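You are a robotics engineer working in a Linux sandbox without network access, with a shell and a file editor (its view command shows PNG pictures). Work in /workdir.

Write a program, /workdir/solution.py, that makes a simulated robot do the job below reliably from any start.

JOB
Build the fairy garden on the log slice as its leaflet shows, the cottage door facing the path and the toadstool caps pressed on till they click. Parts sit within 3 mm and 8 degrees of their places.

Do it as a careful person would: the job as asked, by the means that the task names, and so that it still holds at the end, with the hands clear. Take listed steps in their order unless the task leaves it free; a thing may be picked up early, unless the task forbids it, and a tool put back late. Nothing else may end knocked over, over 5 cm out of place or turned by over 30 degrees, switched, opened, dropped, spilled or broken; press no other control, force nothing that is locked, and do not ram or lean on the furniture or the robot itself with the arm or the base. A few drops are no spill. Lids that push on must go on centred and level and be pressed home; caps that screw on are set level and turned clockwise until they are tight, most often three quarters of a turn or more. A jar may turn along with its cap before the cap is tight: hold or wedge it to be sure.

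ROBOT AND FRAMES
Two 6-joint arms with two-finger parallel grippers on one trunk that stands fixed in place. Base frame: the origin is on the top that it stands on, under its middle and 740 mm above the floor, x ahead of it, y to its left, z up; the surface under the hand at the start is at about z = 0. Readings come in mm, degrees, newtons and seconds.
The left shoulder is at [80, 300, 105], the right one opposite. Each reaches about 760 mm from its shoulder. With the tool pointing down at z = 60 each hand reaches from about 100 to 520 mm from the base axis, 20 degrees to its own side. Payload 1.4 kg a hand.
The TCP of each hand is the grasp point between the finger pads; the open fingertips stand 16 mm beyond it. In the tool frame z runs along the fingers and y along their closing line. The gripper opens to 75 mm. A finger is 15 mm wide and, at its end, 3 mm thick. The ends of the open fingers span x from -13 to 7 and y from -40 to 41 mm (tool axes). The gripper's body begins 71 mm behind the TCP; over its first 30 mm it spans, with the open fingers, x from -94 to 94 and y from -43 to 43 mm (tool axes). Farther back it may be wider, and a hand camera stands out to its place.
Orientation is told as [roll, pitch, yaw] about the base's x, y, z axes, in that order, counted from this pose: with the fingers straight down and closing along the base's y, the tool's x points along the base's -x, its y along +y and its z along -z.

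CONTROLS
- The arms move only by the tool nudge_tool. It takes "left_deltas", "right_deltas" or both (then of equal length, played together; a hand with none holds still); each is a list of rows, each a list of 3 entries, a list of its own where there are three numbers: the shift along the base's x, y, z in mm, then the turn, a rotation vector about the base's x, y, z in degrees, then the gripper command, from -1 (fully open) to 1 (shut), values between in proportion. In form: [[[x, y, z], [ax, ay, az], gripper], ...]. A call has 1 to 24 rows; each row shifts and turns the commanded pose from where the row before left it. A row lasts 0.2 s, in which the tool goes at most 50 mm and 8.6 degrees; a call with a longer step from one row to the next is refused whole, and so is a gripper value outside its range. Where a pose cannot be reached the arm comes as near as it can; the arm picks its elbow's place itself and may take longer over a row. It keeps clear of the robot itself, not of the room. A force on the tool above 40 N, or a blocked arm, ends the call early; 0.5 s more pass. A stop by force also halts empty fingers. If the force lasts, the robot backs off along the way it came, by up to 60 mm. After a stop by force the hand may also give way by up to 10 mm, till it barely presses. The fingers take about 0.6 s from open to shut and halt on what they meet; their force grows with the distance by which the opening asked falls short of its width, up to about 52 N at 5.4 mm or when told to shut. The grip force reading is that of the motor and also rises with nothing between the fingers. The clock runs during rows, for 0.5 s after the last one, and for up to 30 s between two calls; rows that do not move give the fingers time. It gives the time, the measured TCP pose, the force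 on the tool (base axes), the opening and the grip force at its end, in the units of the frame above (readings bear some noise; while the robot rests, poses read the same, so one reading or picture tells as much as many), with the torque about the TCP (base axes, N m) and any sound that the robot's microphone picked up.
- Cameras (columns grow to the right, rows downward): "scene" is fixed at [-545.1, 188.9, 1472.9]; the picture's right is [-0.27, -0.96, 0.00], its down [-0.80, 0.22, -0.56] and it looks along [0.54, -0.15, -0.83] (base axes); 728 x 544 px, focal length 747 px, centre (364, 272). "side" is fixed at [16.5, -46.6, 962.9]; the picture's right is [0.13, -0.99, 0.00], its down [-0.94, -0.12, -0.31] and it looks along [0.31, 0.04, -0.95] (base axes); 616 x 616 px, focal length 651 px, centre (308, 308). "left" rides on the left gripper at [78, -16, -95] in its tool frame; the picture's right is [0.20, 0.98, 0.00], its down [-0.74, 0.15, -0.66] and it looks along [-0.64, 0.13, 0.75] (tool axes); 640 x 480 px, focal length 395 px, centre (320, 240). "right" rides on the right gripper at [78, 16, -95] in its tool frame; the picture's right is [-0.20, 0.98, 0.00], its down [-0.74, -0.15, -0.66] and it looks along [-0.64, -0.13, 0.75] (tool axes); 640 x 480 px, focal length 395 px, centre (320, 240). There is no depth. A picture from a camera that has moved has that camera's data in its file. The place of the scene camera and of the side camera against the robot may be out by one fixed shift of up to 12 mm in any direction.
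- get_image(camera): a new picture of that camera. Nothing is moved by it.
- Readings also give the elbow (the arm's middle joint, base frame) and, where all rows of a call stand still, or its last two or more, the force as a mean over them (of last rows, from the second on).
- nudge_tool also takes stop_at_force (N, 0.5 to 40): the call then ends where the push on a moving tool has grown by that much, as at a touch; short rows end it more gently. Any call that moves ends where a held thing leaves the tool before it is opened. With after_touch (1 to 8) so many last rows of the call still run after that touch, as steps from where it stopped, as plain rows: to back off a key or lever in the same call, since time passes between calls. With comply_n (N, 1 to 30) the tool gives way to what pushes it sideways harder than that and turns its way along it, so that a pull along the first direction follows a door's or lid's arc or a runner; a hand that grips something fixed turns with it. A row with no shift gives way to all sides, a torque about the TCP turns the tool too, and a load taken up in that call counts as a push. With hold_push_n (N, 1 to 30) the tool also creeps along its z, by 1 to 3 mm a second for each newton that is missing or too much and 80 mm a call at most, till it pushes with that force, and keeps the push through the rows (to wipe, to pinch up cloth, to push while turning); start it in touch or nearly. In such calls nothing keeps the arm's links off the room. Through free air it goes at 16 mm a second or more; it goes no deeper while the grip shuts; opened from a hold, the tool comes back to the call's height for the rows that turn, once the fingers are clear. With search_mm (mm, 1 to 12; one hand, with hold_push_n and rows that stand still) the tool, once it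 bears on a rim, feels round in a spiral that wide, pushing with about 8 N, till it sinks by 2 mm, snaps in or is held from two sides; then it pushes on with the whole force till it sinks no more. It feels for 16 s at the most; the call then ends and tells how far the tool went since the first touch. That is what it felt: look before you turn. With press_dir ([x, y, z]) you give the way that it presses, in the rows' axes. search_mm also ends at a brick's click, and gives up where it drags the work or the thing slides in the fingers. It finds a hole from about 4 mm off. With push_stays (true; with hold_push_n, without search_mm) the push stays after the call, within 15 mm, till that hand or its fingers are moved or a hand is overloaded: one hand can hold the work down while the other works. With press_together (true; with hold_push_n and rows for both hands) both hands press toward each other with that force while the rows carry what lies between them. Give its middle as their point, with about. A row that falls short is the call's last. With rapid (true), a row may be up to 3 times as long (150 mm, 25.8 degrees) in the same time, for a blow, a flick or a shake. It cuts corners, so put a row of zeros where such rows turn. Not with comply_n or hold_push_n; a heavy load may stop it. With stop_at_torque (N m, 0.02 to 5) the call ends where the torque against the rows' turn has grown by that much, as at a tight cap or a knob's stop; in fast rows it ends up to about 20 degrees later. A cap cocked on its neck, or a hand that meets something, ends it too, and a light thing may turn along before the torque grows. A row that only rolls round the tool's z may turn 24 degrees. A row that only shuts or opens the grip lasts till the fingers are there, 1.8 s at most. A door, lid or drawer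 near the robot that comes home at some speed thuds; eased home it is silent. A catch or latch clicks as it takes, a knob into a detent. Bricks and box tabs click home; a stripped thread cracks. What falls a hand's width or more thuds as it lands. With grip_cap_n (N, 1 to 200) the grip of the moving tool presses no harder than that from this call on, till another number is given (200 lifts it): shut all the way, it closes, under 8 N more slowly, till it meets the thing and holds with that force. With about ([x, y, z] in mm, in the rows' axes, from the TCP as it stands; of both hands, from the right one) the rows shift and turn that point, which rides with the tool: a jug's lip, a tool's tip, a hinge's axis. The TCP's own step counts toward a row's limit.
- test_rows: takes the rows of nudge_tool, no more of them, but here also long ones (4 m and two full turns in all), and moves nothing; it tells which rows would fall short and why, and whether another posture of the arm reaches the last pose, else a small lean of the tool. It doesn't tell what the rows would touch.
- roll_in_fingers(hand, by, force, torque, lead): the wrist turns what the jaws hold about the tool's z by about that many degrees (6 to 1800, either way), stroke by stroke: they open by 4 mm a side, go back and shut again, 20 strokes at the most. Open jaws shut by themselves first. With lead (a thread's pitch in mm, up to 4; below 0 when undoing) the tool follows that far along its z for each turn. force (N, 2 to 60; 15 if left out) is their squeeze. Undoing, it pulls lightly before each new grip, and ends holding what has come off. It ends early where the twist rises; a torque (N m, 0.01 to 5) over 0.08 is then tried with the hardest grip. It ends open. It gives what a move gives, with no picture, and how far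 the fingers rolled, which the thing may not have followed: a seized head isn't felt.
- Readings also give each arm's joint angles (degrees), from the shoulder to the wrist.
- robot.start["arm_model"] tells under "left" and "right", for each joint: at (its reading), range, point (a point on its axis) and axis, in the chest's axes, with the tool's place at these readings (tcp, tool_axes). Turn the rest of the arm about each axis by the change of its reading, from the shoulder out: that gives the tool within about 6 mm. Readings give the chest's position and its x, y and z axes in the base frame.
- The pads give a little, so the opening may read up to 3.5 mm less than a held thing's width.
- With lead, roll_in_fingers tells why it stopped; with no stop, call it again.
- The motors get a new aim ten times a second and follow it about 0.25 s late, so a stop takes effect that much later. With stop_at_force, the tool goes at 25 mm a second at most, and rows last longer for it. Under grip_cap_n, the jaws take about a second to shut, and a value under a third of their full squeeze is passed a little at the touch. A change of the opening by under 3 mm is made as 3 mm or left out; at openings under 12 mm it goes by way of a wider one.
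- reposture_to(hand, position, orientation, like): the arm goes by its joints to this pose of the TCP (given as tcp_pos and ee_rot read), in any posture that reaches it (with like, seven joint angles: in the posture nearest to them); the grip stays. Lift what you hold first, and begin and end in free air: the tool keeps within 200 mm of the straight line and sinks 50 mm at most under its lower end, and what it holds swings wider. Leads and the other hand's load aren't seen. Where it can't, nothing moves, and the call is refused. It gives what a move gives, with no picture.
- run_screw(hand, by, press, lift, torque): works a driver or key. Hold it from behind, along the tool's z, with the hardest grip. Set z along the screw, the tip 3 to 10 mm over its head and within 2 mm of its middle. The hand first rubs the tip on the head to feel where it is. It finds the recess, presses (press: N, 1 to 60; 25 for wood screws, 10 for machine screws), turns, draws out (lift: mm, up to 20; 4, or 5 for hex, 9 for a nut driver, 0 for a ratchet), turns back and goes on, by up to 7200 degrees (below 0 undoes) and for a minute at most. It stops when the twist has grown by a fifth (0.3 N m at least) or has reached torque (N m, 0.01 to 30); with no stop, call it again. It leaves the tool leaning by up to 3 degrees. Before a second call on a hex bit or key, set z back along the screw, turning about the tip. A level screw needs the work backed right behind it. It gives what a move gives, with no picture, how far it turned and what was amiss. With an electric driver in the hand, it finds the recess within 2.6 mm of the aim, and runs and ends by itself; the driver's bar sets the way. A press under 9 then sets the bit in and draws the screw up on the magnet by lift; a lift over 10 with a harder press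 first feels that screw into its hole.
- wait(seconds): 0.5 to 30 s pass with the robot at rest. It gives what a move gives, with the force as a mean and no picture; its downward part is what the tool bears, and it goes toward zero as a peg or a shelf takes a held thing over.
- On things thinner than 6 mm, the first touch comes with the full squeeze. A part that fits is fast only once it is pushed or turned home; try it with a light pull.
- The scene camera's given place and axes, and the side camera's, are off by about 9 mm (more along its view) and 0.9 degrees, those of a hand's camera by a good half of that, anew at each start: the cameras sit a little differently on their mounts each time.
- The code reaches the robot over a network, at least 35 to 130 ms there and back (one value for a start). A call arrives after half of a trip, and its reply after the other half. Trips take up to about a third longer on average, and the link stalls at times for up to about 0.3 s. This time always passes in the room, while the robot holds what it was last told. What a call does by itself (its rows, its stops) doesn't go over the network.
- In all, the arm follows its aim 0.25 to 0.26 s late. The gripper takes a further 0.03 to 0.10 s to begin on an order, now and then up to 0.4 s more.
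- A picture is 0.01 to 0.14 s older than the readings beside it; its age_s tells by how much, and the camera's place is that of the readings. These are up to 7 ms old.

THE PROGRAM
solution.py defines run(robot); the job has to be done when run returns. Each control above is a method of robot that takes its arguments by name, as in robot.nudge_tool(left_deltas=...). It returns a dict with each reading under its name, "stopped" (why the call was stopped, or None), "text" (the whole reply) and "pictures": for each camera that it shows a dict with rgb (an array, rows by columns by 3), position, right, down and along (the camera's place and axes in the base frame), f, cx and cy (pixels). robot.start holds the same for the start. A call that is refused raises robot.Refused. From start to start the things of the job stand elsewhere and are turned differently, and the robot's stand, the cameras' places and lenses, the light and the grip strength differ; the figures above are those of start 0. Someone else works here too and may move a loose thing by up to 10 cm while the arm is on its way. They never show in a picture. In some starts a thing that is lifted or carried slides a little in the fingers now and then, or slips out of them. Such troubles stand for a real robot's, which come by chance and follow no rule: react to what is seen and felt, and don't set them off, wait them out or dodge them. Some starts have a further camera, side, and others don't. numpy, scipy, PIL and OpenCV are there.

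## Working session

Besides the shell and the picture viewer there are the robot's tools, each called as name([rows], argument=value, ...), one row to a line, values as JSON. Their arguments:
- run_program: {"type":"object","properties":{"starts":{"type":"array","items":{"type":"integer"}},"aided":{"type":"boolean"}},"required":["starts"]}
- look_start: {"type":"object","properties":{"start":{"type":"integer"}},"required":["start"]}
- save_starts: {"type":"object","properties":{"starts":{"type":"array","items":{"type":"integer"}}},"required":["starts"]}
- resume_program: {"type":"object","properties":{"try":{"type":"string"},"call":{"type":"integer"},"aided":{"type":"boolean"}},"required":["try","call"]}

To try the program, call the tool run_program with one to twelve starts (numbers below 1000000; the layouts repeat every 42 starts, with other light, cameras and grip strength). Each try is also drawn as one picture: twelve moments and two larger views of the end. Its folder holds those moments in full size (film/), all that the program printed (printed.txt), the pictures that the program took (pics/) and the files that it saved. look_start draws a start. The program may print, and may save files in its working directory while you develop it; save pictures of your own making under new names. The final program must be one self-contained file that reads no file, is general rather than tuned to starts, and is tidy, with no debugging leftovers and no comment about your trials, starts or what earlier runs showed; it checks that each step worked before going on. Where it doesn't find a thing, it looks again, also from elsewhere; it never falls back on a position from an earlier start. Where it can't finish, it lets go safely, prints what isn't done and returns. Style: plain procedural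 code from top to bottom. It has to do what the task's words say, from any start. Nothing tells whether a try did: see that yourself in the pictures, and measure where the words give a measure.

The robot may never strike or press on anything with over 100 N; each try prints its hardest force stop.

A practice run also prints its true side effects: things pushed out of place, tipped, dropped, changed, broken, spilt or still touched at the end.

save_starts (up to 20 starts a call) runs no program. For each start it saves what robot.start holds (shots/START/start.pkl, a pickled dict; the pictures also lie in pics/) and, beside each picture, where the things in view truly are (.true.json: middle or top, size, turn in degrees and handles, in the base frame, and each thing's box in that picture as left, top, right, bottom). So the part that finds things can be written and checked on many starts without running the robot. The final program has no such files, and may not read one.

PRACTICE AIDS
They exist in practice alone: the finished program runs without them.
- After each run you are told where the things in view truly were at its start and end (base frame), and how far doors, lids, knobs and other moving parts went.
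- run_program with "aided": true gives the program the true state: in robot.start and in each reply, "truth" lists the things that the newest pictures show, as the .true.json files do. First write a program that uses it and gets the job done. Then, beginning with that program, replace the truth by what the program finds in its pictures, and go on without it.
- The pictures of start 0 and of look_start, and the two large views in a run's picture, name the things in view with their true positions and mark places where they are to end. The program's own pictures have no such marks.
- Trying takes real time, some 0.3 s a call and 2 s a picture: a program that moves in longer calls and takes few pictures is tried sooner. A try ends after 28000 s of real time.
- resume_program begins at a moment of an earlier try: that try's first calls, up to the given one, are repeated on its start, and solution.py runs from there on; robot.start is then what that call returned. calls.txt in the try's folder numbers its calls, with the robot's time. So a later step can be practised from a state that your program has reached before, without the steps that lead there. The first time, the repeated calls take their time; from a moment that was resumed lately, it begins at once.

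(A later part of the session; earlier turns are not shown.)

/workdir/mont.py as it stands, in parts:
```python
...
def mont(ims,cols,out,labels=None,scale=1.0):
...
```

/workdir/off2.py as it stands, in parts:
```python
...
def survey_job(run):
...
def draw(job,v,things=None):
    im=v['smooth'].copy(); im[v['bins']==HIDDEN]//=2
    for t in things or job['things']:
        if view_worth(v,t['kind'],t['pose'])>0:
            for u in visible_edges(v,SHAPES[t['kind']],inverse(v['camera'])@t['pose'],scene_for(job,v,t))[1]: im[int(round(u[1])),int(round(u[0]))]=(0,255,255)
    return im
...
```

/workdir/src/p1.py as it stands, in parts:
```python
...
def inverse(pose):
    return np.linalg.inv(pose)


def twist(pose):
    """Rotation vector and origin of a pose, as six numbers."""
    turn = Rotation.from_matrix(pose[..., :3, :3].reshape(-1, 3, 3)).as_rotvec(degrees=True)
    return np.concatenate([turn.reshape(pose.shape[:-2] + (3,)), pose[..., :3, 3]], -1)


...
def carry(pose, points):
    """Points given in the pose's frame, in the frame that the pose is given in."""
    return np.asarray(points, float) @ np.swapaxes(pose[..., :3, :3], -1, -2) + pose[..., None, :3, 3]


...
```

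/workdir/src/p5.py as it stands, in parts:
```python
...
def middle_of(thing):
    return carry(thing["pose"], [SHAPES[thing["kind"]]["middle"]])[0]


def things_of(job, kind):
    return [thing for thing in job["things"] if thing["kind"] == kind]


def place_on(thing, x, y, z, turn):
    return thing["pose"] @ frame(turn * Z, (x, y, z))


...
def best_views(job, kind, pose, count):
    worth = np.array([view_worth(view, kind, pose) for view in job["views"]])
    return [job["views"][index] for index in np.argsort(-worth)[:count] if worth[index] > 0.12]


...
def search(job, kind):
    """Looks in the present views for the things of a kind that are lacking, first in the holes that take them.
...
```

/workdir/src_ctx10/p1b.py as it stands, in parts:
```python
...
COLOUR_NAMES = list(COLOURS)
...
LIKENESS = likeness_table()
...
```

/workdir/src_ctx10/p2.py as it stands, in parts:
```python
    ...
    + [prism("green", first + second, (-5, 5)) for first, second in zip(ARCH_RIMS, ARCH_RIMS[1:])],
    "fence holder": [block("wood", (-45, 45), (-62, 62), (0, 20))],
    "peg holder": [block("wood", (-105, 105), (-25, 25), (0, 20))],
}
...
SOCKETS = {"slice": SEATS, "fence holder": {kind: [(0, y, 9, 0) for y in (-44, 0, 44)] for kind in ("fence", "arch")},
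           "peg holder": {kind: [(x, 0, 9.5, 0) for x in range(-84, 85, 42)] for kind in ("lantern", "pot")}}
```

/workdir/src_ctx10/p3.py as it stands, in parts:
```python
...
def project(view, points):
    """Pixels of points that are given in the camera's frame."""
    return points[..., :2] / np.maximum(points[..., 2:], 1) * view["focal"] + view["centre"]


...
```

```bash
cd /workdir; grep "lantern" runs/028_start840029/say.txt | cut -c1-220 | head -14; grep mount runs/028_start840029/say.txt; cat > t30.py <<'E'
import off2; from off2 import *
off2.VERB=False
job=survey_job('028_start840029')
for k in ('slice','fence holder','peg holder'): search(job,k)
off2.VERB=True
search(job,'lantern')
ph=things_of(job,'peg holder')[0]; print(twist(ph['pose']))
pose=max((place_on(ph,*s) for s in SOCKETS['peg holder']['lantern']),key=lambda p:p[1,3])
ims=[]
for v in best_views(job,'lantern',pose,6):
    t=dict(kind='lantern',pose=pose); c=project(v,carry(inverse(v['camera']),[middle_of(t)]))[0]
    x0,y0=int(np.clip(c[0]-60,0,520)),int(np.clip(c[1]-60,0,360)); cr=lambda im:cv2.resize(im[y0:y0+120,x0:x0+120],None,fx=2,fy=2,interpolation=0)
    L=lambda n:cv2.cvtColor(np.uint8(127+127*LIKENESS[v['bins'],COLOUR_NAMES.index(n)]),cv2.COLOR_GRAY2RGB)
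    ims.append(np.vstack([cr(v['smooth']),cr(draw(job,v,[t])),cr(L('black')),cr(L('yellow'))]))
mont(ims,6,'v/a.png',list(range(6)),1)
E
python t30.py; grep -n "lantern" src/p2.py
```

```text
81 124s lantern [(0.02, 291.0, -127.0), (-0.01, 702.0, -942.0), (-0.01, 702.0, -856.0), (-0.01, 701.0, -774.0), (-0.01, 701.0, -816.0), (-0.01, 702.0, -900.0)]
81 124s lantern [(0.38, 575.0, 687.0), (0.34, 557.0, 651.0), (0.3, 224.0, 563.0), (0.3, 474.0, -323.0), (0.28, 312.0, 420.0), (0.28, 476.0, -347.0)]
81 124s confirm lantern [591.9, 759.23, 7.5] 0.23 [0.22, 0.23, 0.23, 0.27]
81 124s lantern [(0.02, 290.0, -127.0), (-0.01, 701.0, -942.0), (-0.01, 700.0, -857.0), (-0.01, 700.0, -774.0), (-0.01, 700.0, -816.0), (-0.01, 700.0, -900.0)]
81 124s lantern [(0.41, 572.0, 685.0), (0.3, 475.0, -321.0), (0.29, 260.0, 618.0), (0.27, 296.0, 248.0), (0.27, 312.0, 535.0), (0.26, 475.0, -347.0)]
81 124s confirm lantern [591.22, 758.9, 7.5] 0.22 [0.2, 0.23, 0.21, 0.26]
86 162s lantern [(0.02, 290.0, -127.0), (-0.01, 700.0, -943.0), (-0.01, 700.0, -857.0), (-0.01, 699.0, -775.0), (-0.01, 700.0, -817.0), (-0.01, 700.0, -901.0)]
86 162s lantern [(0.31, 473.0, -323.0), (0.31, 617.0, 776.0), (0.29, 233.0, 591.0), (0.28, 311.0, 419.0), (0.28, 475.0, -346.0), (0.26, 296.0, 248.0)]
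94 179s lantern [(0.02, 290.0, -127.0), (-0.01, 700.0, -943.0), (-0.01, 700.0, -857.0), (-0.01, 699.0, -775.0), (-0.01, 700.0, -817.0), (-0.01, 700.0, -901.0)]
94 179s lantern [(0.31, 617.0, 776.0), (0.3, 480.0, -315.0), (0.29, 233.0, 591.0), (0.28, 311.0, 419.0), (0.26, 296.0, 248.0), (0.26, 480.0, -288.0)]
101 194s lantern [(0.02, 290.0, -127.0), (-0.01, 700.0, -943.0), (-0.01, 700.0, -857.0), (-0.01, 699.0, -775.0), (-0.01, 700.0, -817.0), (-0.01, 700.0, -901.0)]
101 194s lantern [(0.31, 315.0, 607.0), (0.31, 617.0, 776.0), (0.3, 480.0, -315.0), (0.28, 311.0, 419.0), (0.26, 296.0, 248.0), (0.26, 480.0, -288.0)]
101 194s found [('slice', [279.0, -184.0, 26.0]), ('fence holder', [352.0, -388.0, 10.0]), ('peg holder', [700.0, -859.0, 10.0]), ('cottage', [298.0, -501.0, 30.0]), ('roof', [114.0, -486.0, 19.0]), ('fence', [352.0, -38
522 656s ====== lantern (56, -6, 27, 0)
81 124s mount left [0.019999999552965164, -0.10000000149011612, 4.360000133514404] [0.28, 0.41, 0.23, -0.89, 0.13, 5.84] 0.55 384
81 124s mount right [0.019999999552965164, -0.10000000149011612, 4.289999961853027] [0.2, -0.19, -0.1, -0.82, 4.18, 13.21] 0.54 393
lantern [(0.02, 289.0, -128.0), (-0.01, 697.0, -941.0), (-0.01, 698.0, -773.0), (-0.01, 698.0, -815.0), (-0.01, 699.0, -857.0), (-0.01, 699.0, -899.0)]
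lantern [(0.43, 574.0, 684.0), (0.4, 558.0, 673.0), (0.31, 226.0, 579.0), (0.3, 471.0, -323.0), (0.27, 329.0, 526.0), (0.26, 475.0, -271.0)]
choose [0.2, 0.16, 0.04, 0.04] [[0.0, -126.0, -128.0], [89.0, 0.0, 0.0], [41.0, 100.0, 102.0], [69.0, 69.0, 70.0]]
confirm lantern [574.0, 723.54, 7.5] 0.22 [0.22, 0.23, 0.24, 0.22]
choose [0.16, 0.09, 0.03, 0.04] [[89.0, 0.0, 0.0], [0.0, -126.0, -128.0], [61.0, 79.0, 81.0], [84.0, -35.0, -35.0]]
confirm lantern [558.37, 633.05, 7.5] 0.18 [0.19, 0.25, 0.12, 0.15, 0.21, 0.22]
[   0.      0.     90.35  698.89 -857.2     0.  ]
114:         "lantern": [(56, -6, 27, 0)], "fence": [(-66, -59, 27, -28), (66, -59, 27, 28)], "arch": [(0, -88, 27, 0)]}
119:    + [hole(seat[:2], 5.2, 37) for seat in SEATS["stem"]] + [hole(SEATS["lantern"][0][:2], 4.2, 37)]
137:    "lantern": [lathe("black", (2.8, 0), (3.8, 1), (3.8, 11)), lathe("black", (7, 11), (2.8, 20.6)),
159:    "cap": ("red", 15, [UPRIGHT, UPSIDE_DOWN]), "lantern": ("yellow", 15, [(89, 0, 0)]),
164:          "cap": 3, "lantern": 1, "pot": 1}
168:           "peg holder": {kind: [(x, 0, 9.5, 0) for x in range(-84, 85, 42)] for kind in ("lantern", "pot")}}
```

View /workdir/v/a.png

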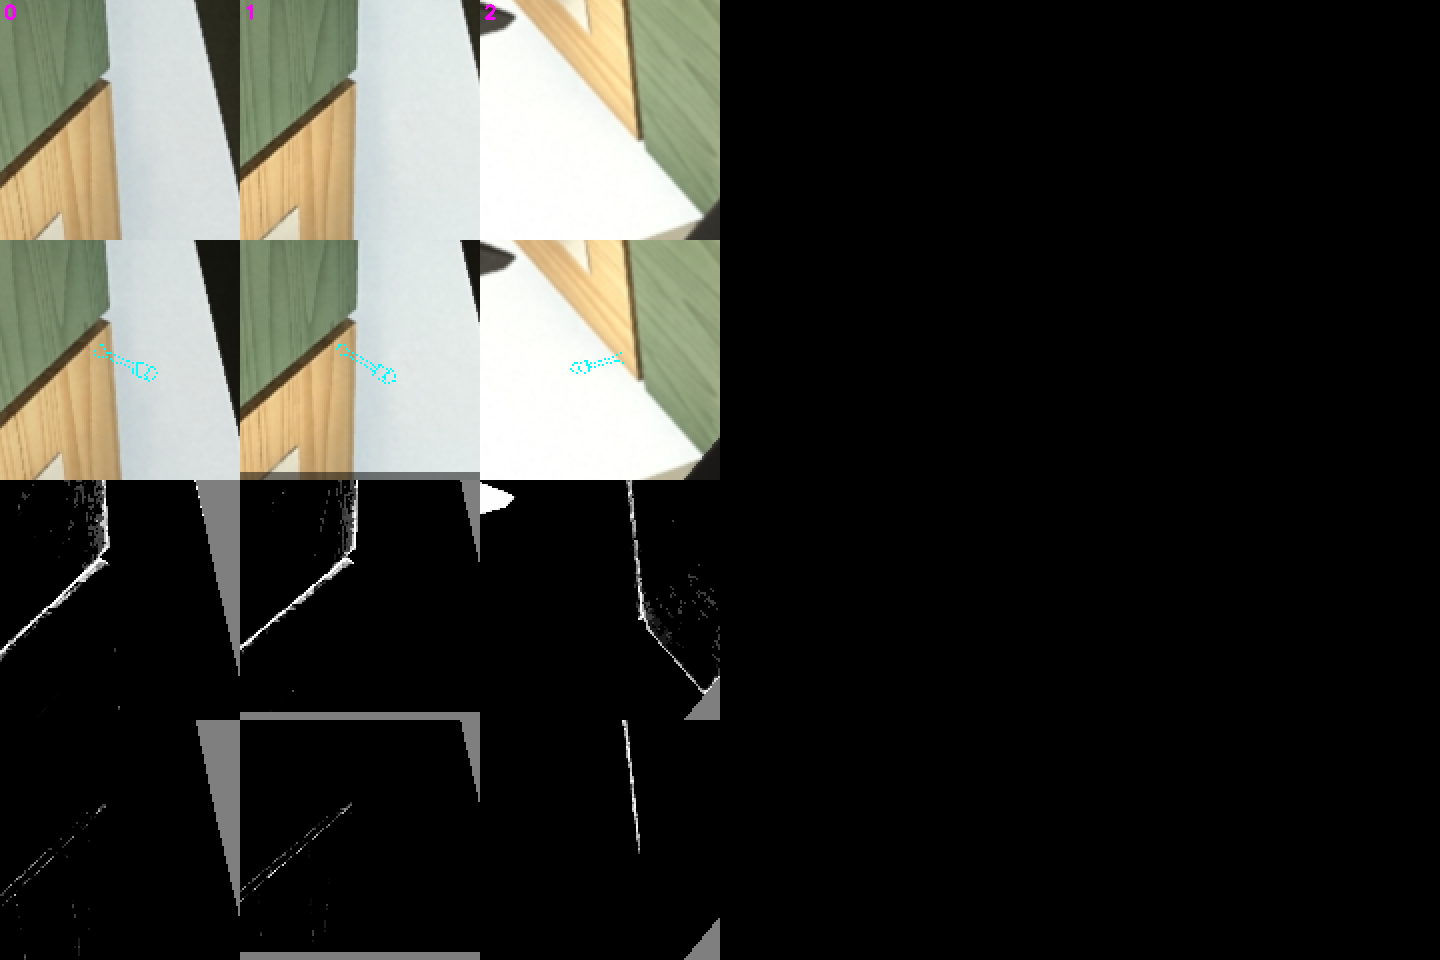

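```bash
cd /workdir; ls; wc -l src/*; cat build.sh; cat final.sh
```

```text
__pycache__
a.log
b.log
base.py
build.sh
cal1.pkl
cal1.py
cal2.pkl
cal2.py
cal3.pkl
cal3.py
cal4.py
cal5.pkl
cal5.py
cf.py
col1.py
colfit.py
data.py
dbg.py
dl.py
e1.py
e2.py
e3.py
e4.py
e5.py
e6.py
ed.py
final.py
final.sh
fing1.py
fing2.pkl
fing2.py
fitfk.py
fitshape.py
fv.py
grid.py
grips.py
hand.py
jumps.py
lag.py
lag2.py
mock.py
mock2.py
mont.py
off.py
off2.py
old
pics
ps.log
rect.py
redo.py
rp.py
runs
shots
show.py
shp.py
slips.py
solution.py
src
src_ctx10
src_ctx3
src_ctx4
src_ctx5
src_ctx6
src_ctx7
src_ctx8
src_ctx9
st.py
start0
stiff.py
survey.py
survey.txt
sv.py
sweep.py
t.py
t1.py
t10.py
t11.py
t12.py
t13.py
t14.py
t15.py
t16.py
t17.py
t18.py
t19.py
t2.py
t20.py
t21.py
t22.py
t23.py
t24.py
t25.py
t26.py
t27.py
t28.py
t29.py
t3.py
t30.py
t4.py
t5.py
t6.py
t7.py
t8.py
t9.py
tr.py
v
    54 src/dev.py
   196 src/p1.py
    47 src/p1b.py
   168 src/p2.py
    47 src/p2a.py
   134 src/p3.py
    73 src/p3a.py
    33 src/p4.py
   448 src/p5.py
   400 src/p6.py
   231 src/p7.py
   247 src/p8.py
    28 src/sv_only.py
    23 src/x1.py
    24 src/x2.py
    26 src/x3.py
  2179 total
#!/bin/bash
cd /workdir/src; cat p1.py p1b.py p2.py p3.py p4.py p5.py p6.py p7.py p8.py dev.py > ../solution.py; python -m py_compile ../solution.py && wc -l ../solution.py
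#!/bin/bash
cd /workdir/src; cat p1.py p1b.py p2.py p3.py p4.py p5.py p6.py p7.py p8.py | grep -v -E '^\s*(if .*: )?say\(|JOB\[' > ../final.py; python -m py_compile ../final.py && wc -l ../final.py; grep -n "say\|JOB" ../final.py; awk 'length>120{print FILENAME":"NR": "length}' ../final.py
```

```bash
cd /workdir; cat src/p5.py
```

```text
# ---------------------------------------------------------------- views, and what they tell of the arms

GOOD_FIT = 0.25


def joints_now(job, hand):
    turn = Rotation.from_euler("xyz", job["reply"][hand + "_ee_rot"], degrees=True).as_rotvec(degrees=True)
    return solve_joints(hand, frame(turn, job["reply"][hand + "_tcp_pos"]) @ DOWN)


def opening_now(job, hand):
    return job["reply"][hand + "_grip_width"]


def tool_now(job, hand):
    return true_tool(hand, joints_now(job, hand), job["errors"][hand])


def view_of(rgb, focal):
    return {"smooth": cv2.GaussianBlur(rgb, (0, 0), 0.6), "focal": focal, "centre": (np.array(rgb.shape[1::-1]) - 1) / 2}


def take_in(job, reply):
    """Keeps the robot's newest reply, counts the clicks that it has heard, and notices if the load is gone."""
    load = job["load"]
    before = tool_now(job, load["hand"])[:3, 3] if load else None
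    job["reply"] = reply
    job["clicks"] += "snap" in reply["text"]
    if "heard" in reply["text"]: say("heard", reply["text"].split("heard")[1][:60])
    if load and opening_now(job, load["hand"]) < 1.5:
        here = tool_now(job, load["hand"])[:3, 3]
        job["load"], job["focus"] = None, (here + unit(before - here) * min(length(before - here), 80)) * (1, 1, 0)
        raise Setback(f"the {load['kind']} slipped out of the fingers")


def take_view(job, hand):
    """A new picture from a hand's camera, once the arm has stopped swinging, with the camera's pose."""
    for _ in range(5):
        joints = joints_now(job, hand)
        take_in(job, job["robot"].wait(seconds=0.5))
        if abs(joints_now(job, hand) - joints).max() < 0.2:
            break
    picture = job["robot"].get_image(camera=hand)["pictures"][hand]
    joints = joints_now(job, hand)
    view = {**view_of(picture["rgb"], picture["f"]), "hand": hand, "joints": joints,
            "camera": true_camera(hand, joints, job["errors"][hand]), "opening": opening_now(job, hand),
            "other joints": joints_now(job, OTHER[hand])}
    job["views"].append(view)
    return view


def hide_robot(job, view):
    """Sorts a view's pixels by colour. Those on the robot, on its load and on the picture's border count as hidden."""
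    hand, other = view["hand"], OTHER[view["hand"]]
    tool = inverse(true_mount(hand, job["errors"][hand]))
    in_hand = [(solid(finger_pieces(view["opening"], 62)), tool)]
    if job["load"] and job["load"]["hand"] == hand:
        in_hand.append((SHAPES[job["load"]["kind"]], tool @ job["load"]["pose"]))
    mask = mask_of(view, in_hand)
    mask[:3] = mask[round(0.85 * len(mask)):] = mask[:, :3] = mask[:, -3:] = 1
    for centres, radii in (arm_balls(hand, view["joints"], job["errors"][hand], np.zeros((0, 4))),
                           arm_balls(other, view["other joints"], job["errors"][other], hand_balls(other, 75)),
                           (MAST_BALLS[:, :3], MAST_BALLS[:, 3])):
        for centre, radius in zip(carry(inverse(view["camera"]), centres), radii):
            if centre[2] > 2 * radius:
                pixel = project(view, centre).astype(int).tolist()
                cv2.circle(mask, pixel, int(radius * view["focal"] / centre[2]), 1, -1)
    view["bins"] = np.where(mask, HIDDEN, colour_bins(view["smooth"], job["greys"][hand]))
    return view


def look(job, hand):
    return hide_robot(job, take_view(job, hand))


def study_camera(job, hand):
    """Finds a camera's colour cast and how it sits on its hand, from the grey fingers in the mean of its pictures."""
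    views = [view for view in job["views"] if view["hand"] == hand]
    view = view_of(np.uint8(np.mean([view["smooth"] for view in views], 0)), views[0]["focal"])
    pieces = finger_pieces(np.mean([view["opening"] for view in views]), 42)
    shape = solid([placed(piece, inverse(CAMERA_MOUNT[hand])) for piece in pieces])
    features, likeness = colour_features(view["smooth"]), LIKENESS[:, COLOUR_NAMES.index("grey")]
    fingers = mask_of(view, [(shape, np.eye(4))])
    job["greys"][hand] = np.median(features[cv2.erode(fingers, np.ones((25, 25))) > 0], 0)
    dark = features[..., 2] < (job["greys"][hand][2] + np.median(features[fingers == 0, 2])) / 2
    view["bins"] = np.where(dark, likeness.argmax(), likeness.argmin())
    view["bins"][round(0.8 * len(dark)):] = HIDDEN
    starts = [match_colours(view, shape, shifted(depth * Z), [], 20)[2] for depth in range(-24, 25, 4)]
    covariance = np.diag([0.3, 0.3, 0.3, 6, 6, 6]) ** 2
    fits = [fit_edges(view, shape, np.eye(4), [], np.eye(4), covariance, start, 8) for start in starts]
    fit = max(fits, key=lambda fit: fit["edges"])
    say("mount", hand, job["greys"][hand], twist(inverse(fit["pose"])), fit["edges"], fit["count"])
    if fit["edges"] < 0.3:
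        raise Setback(f"the {hand} fingers weren't found in their camera's pictures")
    job["errors"][hand][MOUNT] = job["usual errors"][hand][MOUNT] = twist(inverse(fit["pose"]))


def sighting_slopes(job, view, thing, pivot):
    """How a thing's pose in a view, about the pivot, depends on the arms' errors and the landmarks' places."""
    hand, errors = view["hand"], job["errors"][view["hand"]]
    if "slopes" not in view:
        cameras = np.array([true_camera(hand, view["joints"], errors + change) for change in 0.01 * np.eye(24)])
        view["slopes"] = twist(inverse(true_camera(hand, view["joints"], errors)) @ cameras).T / 0.01
    slopes = np.zeros((6, 48 + 3 * len(job["landmarks"])))
    slopes[:, 24 * HANDS.index(hand):][:, :24] = -adjoint(inverse(pivot)) @ view["slopes"]
    slopes[2:5, 48 + 3 * thing["number"]:][:, :3] = np.eye(3)
    return slopes


def sighting_noise(pivot):
    """What the model of the arm leaves unexplained in a single view, in degrees and mm."""
    return np.repeat([0.2, 0.5 + 0.0015 * length(pivot[:3, 3])], 3)


def add_sighting(job, view, thing, fit):
    noise = sighting_noise(fit["pivot"])
    strengths, ways = np.linalg.eigh(fit["information"] * np.outer(noise, noise))
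    strengths = np.maximum(strengths, 1e-6)
    weights = np.sqrt(strengths / (1 + strengths))
    root = weights[:, None] * ways.T / noise
    job["sightings"].append({
        "hand": view["hand"], "joints": view["joints"], "thing": thing, "root": root,
        "before": inverse(fit["pivot"]), "after": inverse(fit["pose"]) @ fit["pivot"],
        "offset": weights / strengths * (ways.T @ (fit["pull"] * noise)),
        "slopes": root @ sighting_slopes(job, view, thing, fit["pivot"])})
    adjust(job)


def misfits_of(job):
    """How far each sighting is from what the arms' errors and the landmarks' places imply, in units of its noise."""
    misfits = np.zeros((len(job["sightings"]), 6))
    for hand in HANDS:
        rows = [row for row, sighting in enumerate(job["sightings"]) if sighting["hand"] == hand]
        if rows:
            joints, before, after, roots, offsets = (np.array([job["sightings"][row][key] for row in rows])
                                                     for key in ("joints", "before", "after", "root", "offset"))
            poses = np.array([job["sightings"][row]["thing"]["pose"] for row in rows])
            changes = twist(before @ inverse(true_camera(hand, joints, job["errors"][hand])) @ poses @ after)
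            misfits[rows] = (roots @ changes[..., None])[..., 0] - offsets
    return misfits


def adjust(job):
    """Brings the arms' errors and the landmarks' places into line with all sightings."""
    count = len(job["landmarks"])
    stiffness = np.concatenate([ERROR_SPREAD] * 2 + [thing["doubt"] for thing in job["landmarks"]]) ** -2.0
    slopes = np.zeros((6 * len(job["sightings"]), len(stiffness)))
    for row, sighting in enumerate(job["sightings"]):
        slopes[6 * row:6 * row + 6, :sighting["slopes"].shape[1]] = sighting["slopes"]
    for _ in range(4):
        misfits = misfits_of(job)
        weighted = slopes.T * np.repeat(1 / (1 + (misfits ** 2).sum(1) / 12), 6)
        job["covariance"] = np.linalg.inv(weighted @ slopes + np.diag(stiffness))
        strayed = np.append([job["errors"][hand] - job["usual errors"][hand] for hand in HANDS], np.zeros(3 * count))
        step = -job["covariance"] @ (weighted @ misfits.ravel() + stiffness * strayed)
        for hand, change in zip(HANDS, step[:48].reshape(2, -1)):
            job["errors"][hand] += change
        turns, shifts = np.split(step[48:].reshape(-1, 3), [1], 1)
        middles = np.reshape([middle_of(thing) for thing in job["landmarks"]], (-1, 3))
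        for thing, move in zip(job["landmarks"], frame(turns * Z, middles + shifts @ [X, Y]) @ shifted(-middles)):
            thing["pose"] = move @ thing["pose"]
        if abs(slopes @ step).max(initial=0) < 1:
            break
    for hand in HANDS:
        views = [view for view in job["views"] if view["hand"] == hand]
        joints = np.reshape([view["joints"] for view in views], (-1, 6))
        for view, camera in zip(views, true_camera(hand, joints, job["errors"][hand])):
            view["camera"] = camera


# ---------------------------------------------------------------- things

def middle_of(thing):
    return carry(thing["pose"], [SHAPES[thing["kind"]]["middle"]])[0]


def things_of(job, kind):
    return [thing for thing in job["things"] if thing["kind"] == kind]


def place_on(thing, x, y, z, turn):
    return thing["pose"] @ frame(turn * Z, (x, y, z))


def add_thing(job, kind, pose, doubt):
    """Enters a thing at rest, doubt mm from this pose. It remains a landmark also after it has left its place."""
    thing = {"kind": kind, "pose": pose, "number": len(job["landmarks"]), "doubt": (5, doubt, doubt)}
    job["landmarks"].append(thing)
    job["things"].append(thing)
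    adjust(job)
    return thing


def forget(job, thing):
    job["things"] = [other for other in job["things"] if other is not thing]


def scene_for(job, view, thing):
    """The other things that lie near the line of sight to this one, in the camera's frame."""
    shape, back, scene = SHAPES[thing["kind"]], inverse(view["camera"]), []
    way = unit(middle_of(thing) - view["camera"][:3, 3])
    for other in job["things"]:
        aside = length(np.cross(way, middle_of(other) - view["camera"][:3, 3]))
        if other is not thing and aside < shape["radius"] + SHAPES[other["kind"]]["radius"]:
            scene.append((SHAPES[other["kind"]], back @ other["pose"]))
    return scene


def view_worth(view, kind, pose):
    """How well a view would show such a thing: the share of it that is in the picture, and less from afar."""
    points = carry(inverse(view["camera"]) @ pose, SHAPES[kind]["skin"][::10])
    if points[:, 2].min() < 30:
        return 0
    return np.mean(bins_at(view, project(view, points)) != HIDDEN) ** 2 * 300 / points[:, 2].mean()


def best_views(job, kind, pose, count):
    worth = np.array([view_worth(view, kind, pose) for view in job["views"]])
    return [job["views"][index] for index in np.argsort(-worth)[:count] if worth[index] > 0.12]


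def measure(view, kind, pose, others, pivot, covariance):
    """Fits a kind's shape near its expected pose. The fit's quality is high where edges and colours both agree."""
    shape = SHAPES[kind]
    spreads = np.sqrt(np.diag(covariance))
    start = match_colours(view, shape, pose, others, 2 + 3 * spreads[3:].max())[2]
    slack = (1 + np.radians(spreads[:3].max()) * shape["radius"]) * view["focal"] / pivot[2, 3]
    fit = fit_edges(view, shape, pose, others, pivot, covariance, start, np.clip(1.5 * slack, 3, 9))
    agreement, share = colours_agree(view, shape, fit["pose"], others)
    return {**fit, "share": share, "quality": fit["edges"] * agreement}


def sight(job, view, thing):
    """Measures a thing at rest in a view, as far around its expected pose as that is in doubt."""
    back = inverse(view["camera"])
    pivot = back @ shifted(middle_of(thing))
    slopes = sighting_slopes(job, view, thing, pivot)
    covariance = slopes @ job["covariance"] @ slopes.T + np.diag(2 * sighting_noise(pivot)) ** 2
    return measure(view, thing["kind"], back @ thing["pose"], scene_for(job, view, thing), pivot, covariance)


def borne_out(fit):
    """Whether a fit shows a known thing to be there still. In deep shade its edges alone have to do."""
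    return fit["count"] >= 10 and (fit["quality"] > GOOD_FIT or fit["edges"] > 0.55 and fit["quality"] > 0.08)


def mean_quality(fits):
    return sum(fit["quality"] * fit["share"] for fit in fits) / (sum(fit["share"] for fit in fits) + 0.15)


# ---------------------------------------------------------------- finding things

CELL = 5
MAP_X, MAP_Y = np.arange(-250, 900, CELL), np.arange(-850, 851, CELL)
CELLS = grid(MAP_X, MAP_Y, [0])


def bins_of(view, points):
    """The colour bins that a view has for points in the base frame."""
    return bins_at(view, project(view, carry(inverse(view["camera"]), points)))


def covered_by(view, things):
    return mask_of(view, [(SHAPES[thing["kind"]], inverse(view["camera"]) @ thing["pose"]) for thing in things])


def ground_levels(job):
    """For each cell of the map, the height that a loose thing would rest on."""
    levels = np.zeros(len(CELLS))
    for thing in job["things"]:
        if thing["kind"] in TOPS:
            outline = SHAPES[thing["kind"]]["faces"][0]
            local = carry(inverse(thing["pose"]), CELLS + Z)
            levels[(local @ outline[:, :3].T + outline[:, 3] < 0).all(1)] = TOPS[thing["kind"]]
    return levels


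def likely_spots(job, kind, count):
    """The places where the kind's colour stands out most in a patch of its size, apart from known things."""
    shape, colour = SHAPES[kind], COLOUR_NAMES.index(KINDS[kind][0])
    ground = CELLS + np.outer(ground_levels(job), Z)
    known = [thing for thing in job["things"] if kind in TOPS or thing["kind"] not in TOPS]
    bins = np.array([bins_of({**view, "bins": np.where(covered_by(view, known), HIDDEN, view["bins"])},
                             ground + min(shape["middle"][2] + 5, 36) * Z) for view in job["views"]])
    seen = bins != HIDDEN
    share = np.float32((LIKENESS[bins, colour] + seen).sum(0) / (2 * seen.sum(0) + 1)).reshape(len(MAP_X), -1)
    size = np.sqrt(np.ptp(shape["corners"][:, :2], axis=0).prod()) / 3 / CELL
    blobs = cv2.GaussianBlur(share, (0, 0), size) - cv2.GaussianBlur(share, (0, 0), 2.5 * size)
    peaks = np.flatnonzero((blobs >= cv2.dilate(blobs, np.ones((2 * int(size) + 5,) * 2))) & (blobs > 0.04))
    return ground[peaks[np.argsort(-blobs.ravel()[peaks])][:count]]


def rest_poses(kind, spot, step):
    """The ways in which such a thing may rest with its middle over a spot on a level surface."""
    shape, (_, period, rests) = SHAPES[kind], KINDS[kind]
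    poses = []
    for rest in rests:
        turns = np.arange(0, period if rest in (UPRIGHT, UPSIDE_DOWN) else 360, step)
        foot = (*carry(frame(rest), [shape["middle"]])[0, :2], carry(frame(rest), shape["corners"])[:, 2].min())
        poses.extend(shifted(spot) @ turned(Z, turns) @ frame(rest, np.negative(foot)))
    return poses


def level_to(view, matched, pose):
    """The pose moved level so that the camera sees it where it was matched."""
    eye, target = view["camera"][:3, 3], (view["camera"] @ matched)[:3, 3]
    return shifted(eye + (target - eye) * (pose[2, 3] - eye[2]) / (target[2] - eye[2]) - pose[:3, 3]) @ pose


def upright_bonus(pose):
    return 0.06 * (pose[2, 2] > 0.99)


def rank_poses(job, kind, poses, reach):
    """The best score and the poses that the colours bear out best: all are tried in one view, a few in others too."""
    totals, shares = np.zeros(len(poses)), np.full(len(poses), 0.1)
    chosen, poses = range(len(poses)), list(poses)
    for number, view in enumerate(best_views(job, kind, poses[0], 4)):
        others = scene_for(job, view, {"kind": kind, "pose": poses[0]})
        for index in chosen:
            pose = inverse(view["camera"]) @ poses[index]
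            score, share, matched = match_colours(view, SHAPES[kind], pose, others, reach)
            totals[index] += score
            shares[index] += share
            if number == 0:
                poses[index] = level_to(view, matched, poses[index])
        chosen = sorted(chosen, key=lambda index: -totals[index] / shares[index] - upright_bonus(poses[index]))[:12]
    return totals[chosen[0]] / shares[chosen[0]], [poses[index] for index in chosen]


def choose_pose(job, kind, poses):
    """Lets the edges decide between the first few poses that differ clearly.

    A holder is also tried all along its length, since what stands in it can look like its end."""
    if kind in TOPS:
        poses = rank_poses(job, kind, poses[0] @ shifted(np.outer(range(-48, 49, 8), X)), 8)[1][:1] + poses
    distinct = []
    for pose in poses:
        if all(length(twist(inverse(other) @ pose)[:3]) > 40 for other in distinct):
            distinct.append(pose)
    if len(distinct) == 1 or kind == "slice":
        return distinct[0]
    views, marks = best_views(job, kind, poses[0], 3), []
    for pose in distinct[:5]:
        thing, covariance = {"kind": kind, "pose": pose}, np.diag([0.3, 0.3, 6, 3, 3, 0.7]) ** 2
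        marks.append(upright_bonus(pose) + mean_quality([
            measure(view, kind, inverse(view["camera"]) @ pose, scene_for(job, view, thing),
                    inverse(view["camera"]) @ shifted(middle_of(thing)), covariance) for view in views]))
    say("choose", np.array(marks), [twist(p)[:3].round().tolist() for p in distinct[:5]])
    return distinct[np.argmax(marks)]


def confirm(job, kind, pose, doubt):
    """Enters a thing about doubt mm from this pose if its shape fits in the views that show it, two at the least.

    Gives how well it fits."""
    known = {key: list(job[key]) for key in ("landmarks", "things", "sightings")}
    thing, fits = add_thing(job, kind, pose, doubt), []
    for view in best_views(job, kind, pose, 8):
        fits.append(sight(job, view, thing))
        if fits[-1]["quality"] > GOOD_FIT and fits[-1]["share"] > 0.35:
            add_sighting(job, view, thing, fits[-1])
    say("confirm", kind, middle_of(thing), mean_quality(fits), np.array([f["quality"] for f in fits]))
    if mean_quality(fits) < GOOD_FIT - 0.02 or len(job["sightings"]) < len(known["sightings"]) + 2:
        job.update(known)
        adjust(job)
    return mean_quality(fits)


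def vacant(job, kind, pose):
    """Whether such a thing could be here without running into the mast or a known thing."""
    middle = middle_of({"kind": kind, "pose": pose})
    inner = (middle + carry(pose, SHAPES[kind]["skin"][::10])) / 2
    for thing in job["things"]:
        faces = SHAPES[thing["kind"]]["faces"]
        heights = faces[..., :3] @ carry(inverse(thing["pose"]), inner).T + faces[..., 3:]
        if (heights < 0).all(1).any(0).mean() > 0.3 or length(middle - middle_of(thing)) < 10:
            return False
    return length(middle[:2]) > 60


def lacking(job, kind):
    return COUNTS[kind] - len(things_of(job, kind)) - bool(job["load"] and job["load"]["kind"] == kind)


def identify(job, kind, groups, reach):
    """Tries groups of poses, one group to a place, and enters the things of the kind that turn out to be there.

    Gives the promise and the pose of each place that is worth a closer look."""
    ranked = sorted((rank_poses(job, kind, poses, reach) for poses in groups), key=lambda pair: -pair[0])
    say(kind, [(round(float(s), 2), *p[0][:2, 3].round().tolist()) for s, p in ranked])
    leads = []
    for score, poses in ranked:
        if score > 0.2 and lacking(job, kind) and vacant(job, kind, poses[0]):
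            quality = confirm(job, kind, choose_pose(job, kind, poses), min(reach, 15)) if score > 0.35 else 0.1
            leads.append((score + 2 * quality, poses[0]))
    return leads


def search(job, kind):
    """Looks in the present views for the things of a kind that are lacking, first in the holes that take them.

    Gives the points where there are signs of one still, the most promising first."""
    leads = []
    if lacking(job, kind):
        sockets = [[place_on(thing, *socket)] for thing in job["things"]
                   for socket in SOCKETS.get(thing["kind"], {}).get(kind, [])]
        leads += identify(job, kind, sockets, 5)
    if lacking(job, kind):
        spots = likely_spots(job, kind, lacking(job, kind) + 5)
        groups = [rest_poses(kind, spot, 6 if kind in TOPS else 15) for spot in spots]
        leads += identify(job, kind, groups, max(18, 0.42 * SHAPES[kind]["radius"]))
    return [middle_of({"kind": kind, "pose": pose}) for _, pose in sorted(leads, key=lambda lead: -lead[0])
            if lacking(job, kind) and vacant(job, kind, pose)]


def leaflet_heights(job, cells, standing):
    """How high the cells can be taken where the leaflet, the nearest broad thing, leans away from the slice."""
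    _, labels, sizes, _ = cv2.connectedComponentsWithStats(np.uint8(standing))
    offsets = (cells - middle_of(things_of(job, "slice")[0]))[..., :2]
    broad = offsets[standing & (sizes[labels, cv2.CC_STAT_AREA] > 300)]
    nearest = length(broad).min(initial=1e3)
    depths = offsets @ unit(broad[length(broad) < nearest + 15].sum(0)) - nearest
    return np.where((length(offsets) < nearest + 150) & (depths > -10), 50 + depths / 0.3, np.inf)


def map_clutter(job):
    """Points on all else that stands ahead of the robot: columns as high as no view shows the table through them."""
    cells = CELLS.reshape(len(MAP_X), -1, 3)[::2, ::2]
    views = []
    for view in job["views"]:
        bare = np.uint8(cv2.blur(LIKENESS[view["bins"], COLOUR_NAMES.index("table")], (5, 5)) > 0.3)
        bare |= cv2.dilate(covered_by(view, job["things"]), np.ones((9, 9))) & (view["bins"] != HIDDEN)
        views.append({**view, "bins": cv2.morphologyEx(bare, cv2.MORPH_OPEN, np.ones((7, 7))) & (view["bins"] != HIDDEN)})
    bare = np.any([bins_of(view, cells) for view in views], 0)
    job["bare cells"] = cells[cv2.erode(np.uint8(bare), np.ones((9, 9))) > 0]
    from_feet = np.min([length(cells - SHOULDER[hand] * (1, 1, 0)) for hand in HANDS], 0)
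    standing, layers = ~bare & (from_feet > 130) & (length(cells) > 80) & (cells[..., 0] >= 0), []
    limits = np.minimum(270 + np.maximum(from_feet - 330, 0), leaflet_heights(job, cells, standing))
    for height in range(5, 500, 10):
        standing &= height < limits
        standing[standing] = ~np.any([bins_of(view, cells[standing] + height * Z) for view in views], 0)
        layers.append(standing.copy())
    layers = np.array(layers)
    level, row, column = np.nonzero(layers & ~binary_erosion(layers, border_value=1))
    job["clutter"] = cells[row, column] + np.outer(5 + 10 * level, Z)
```

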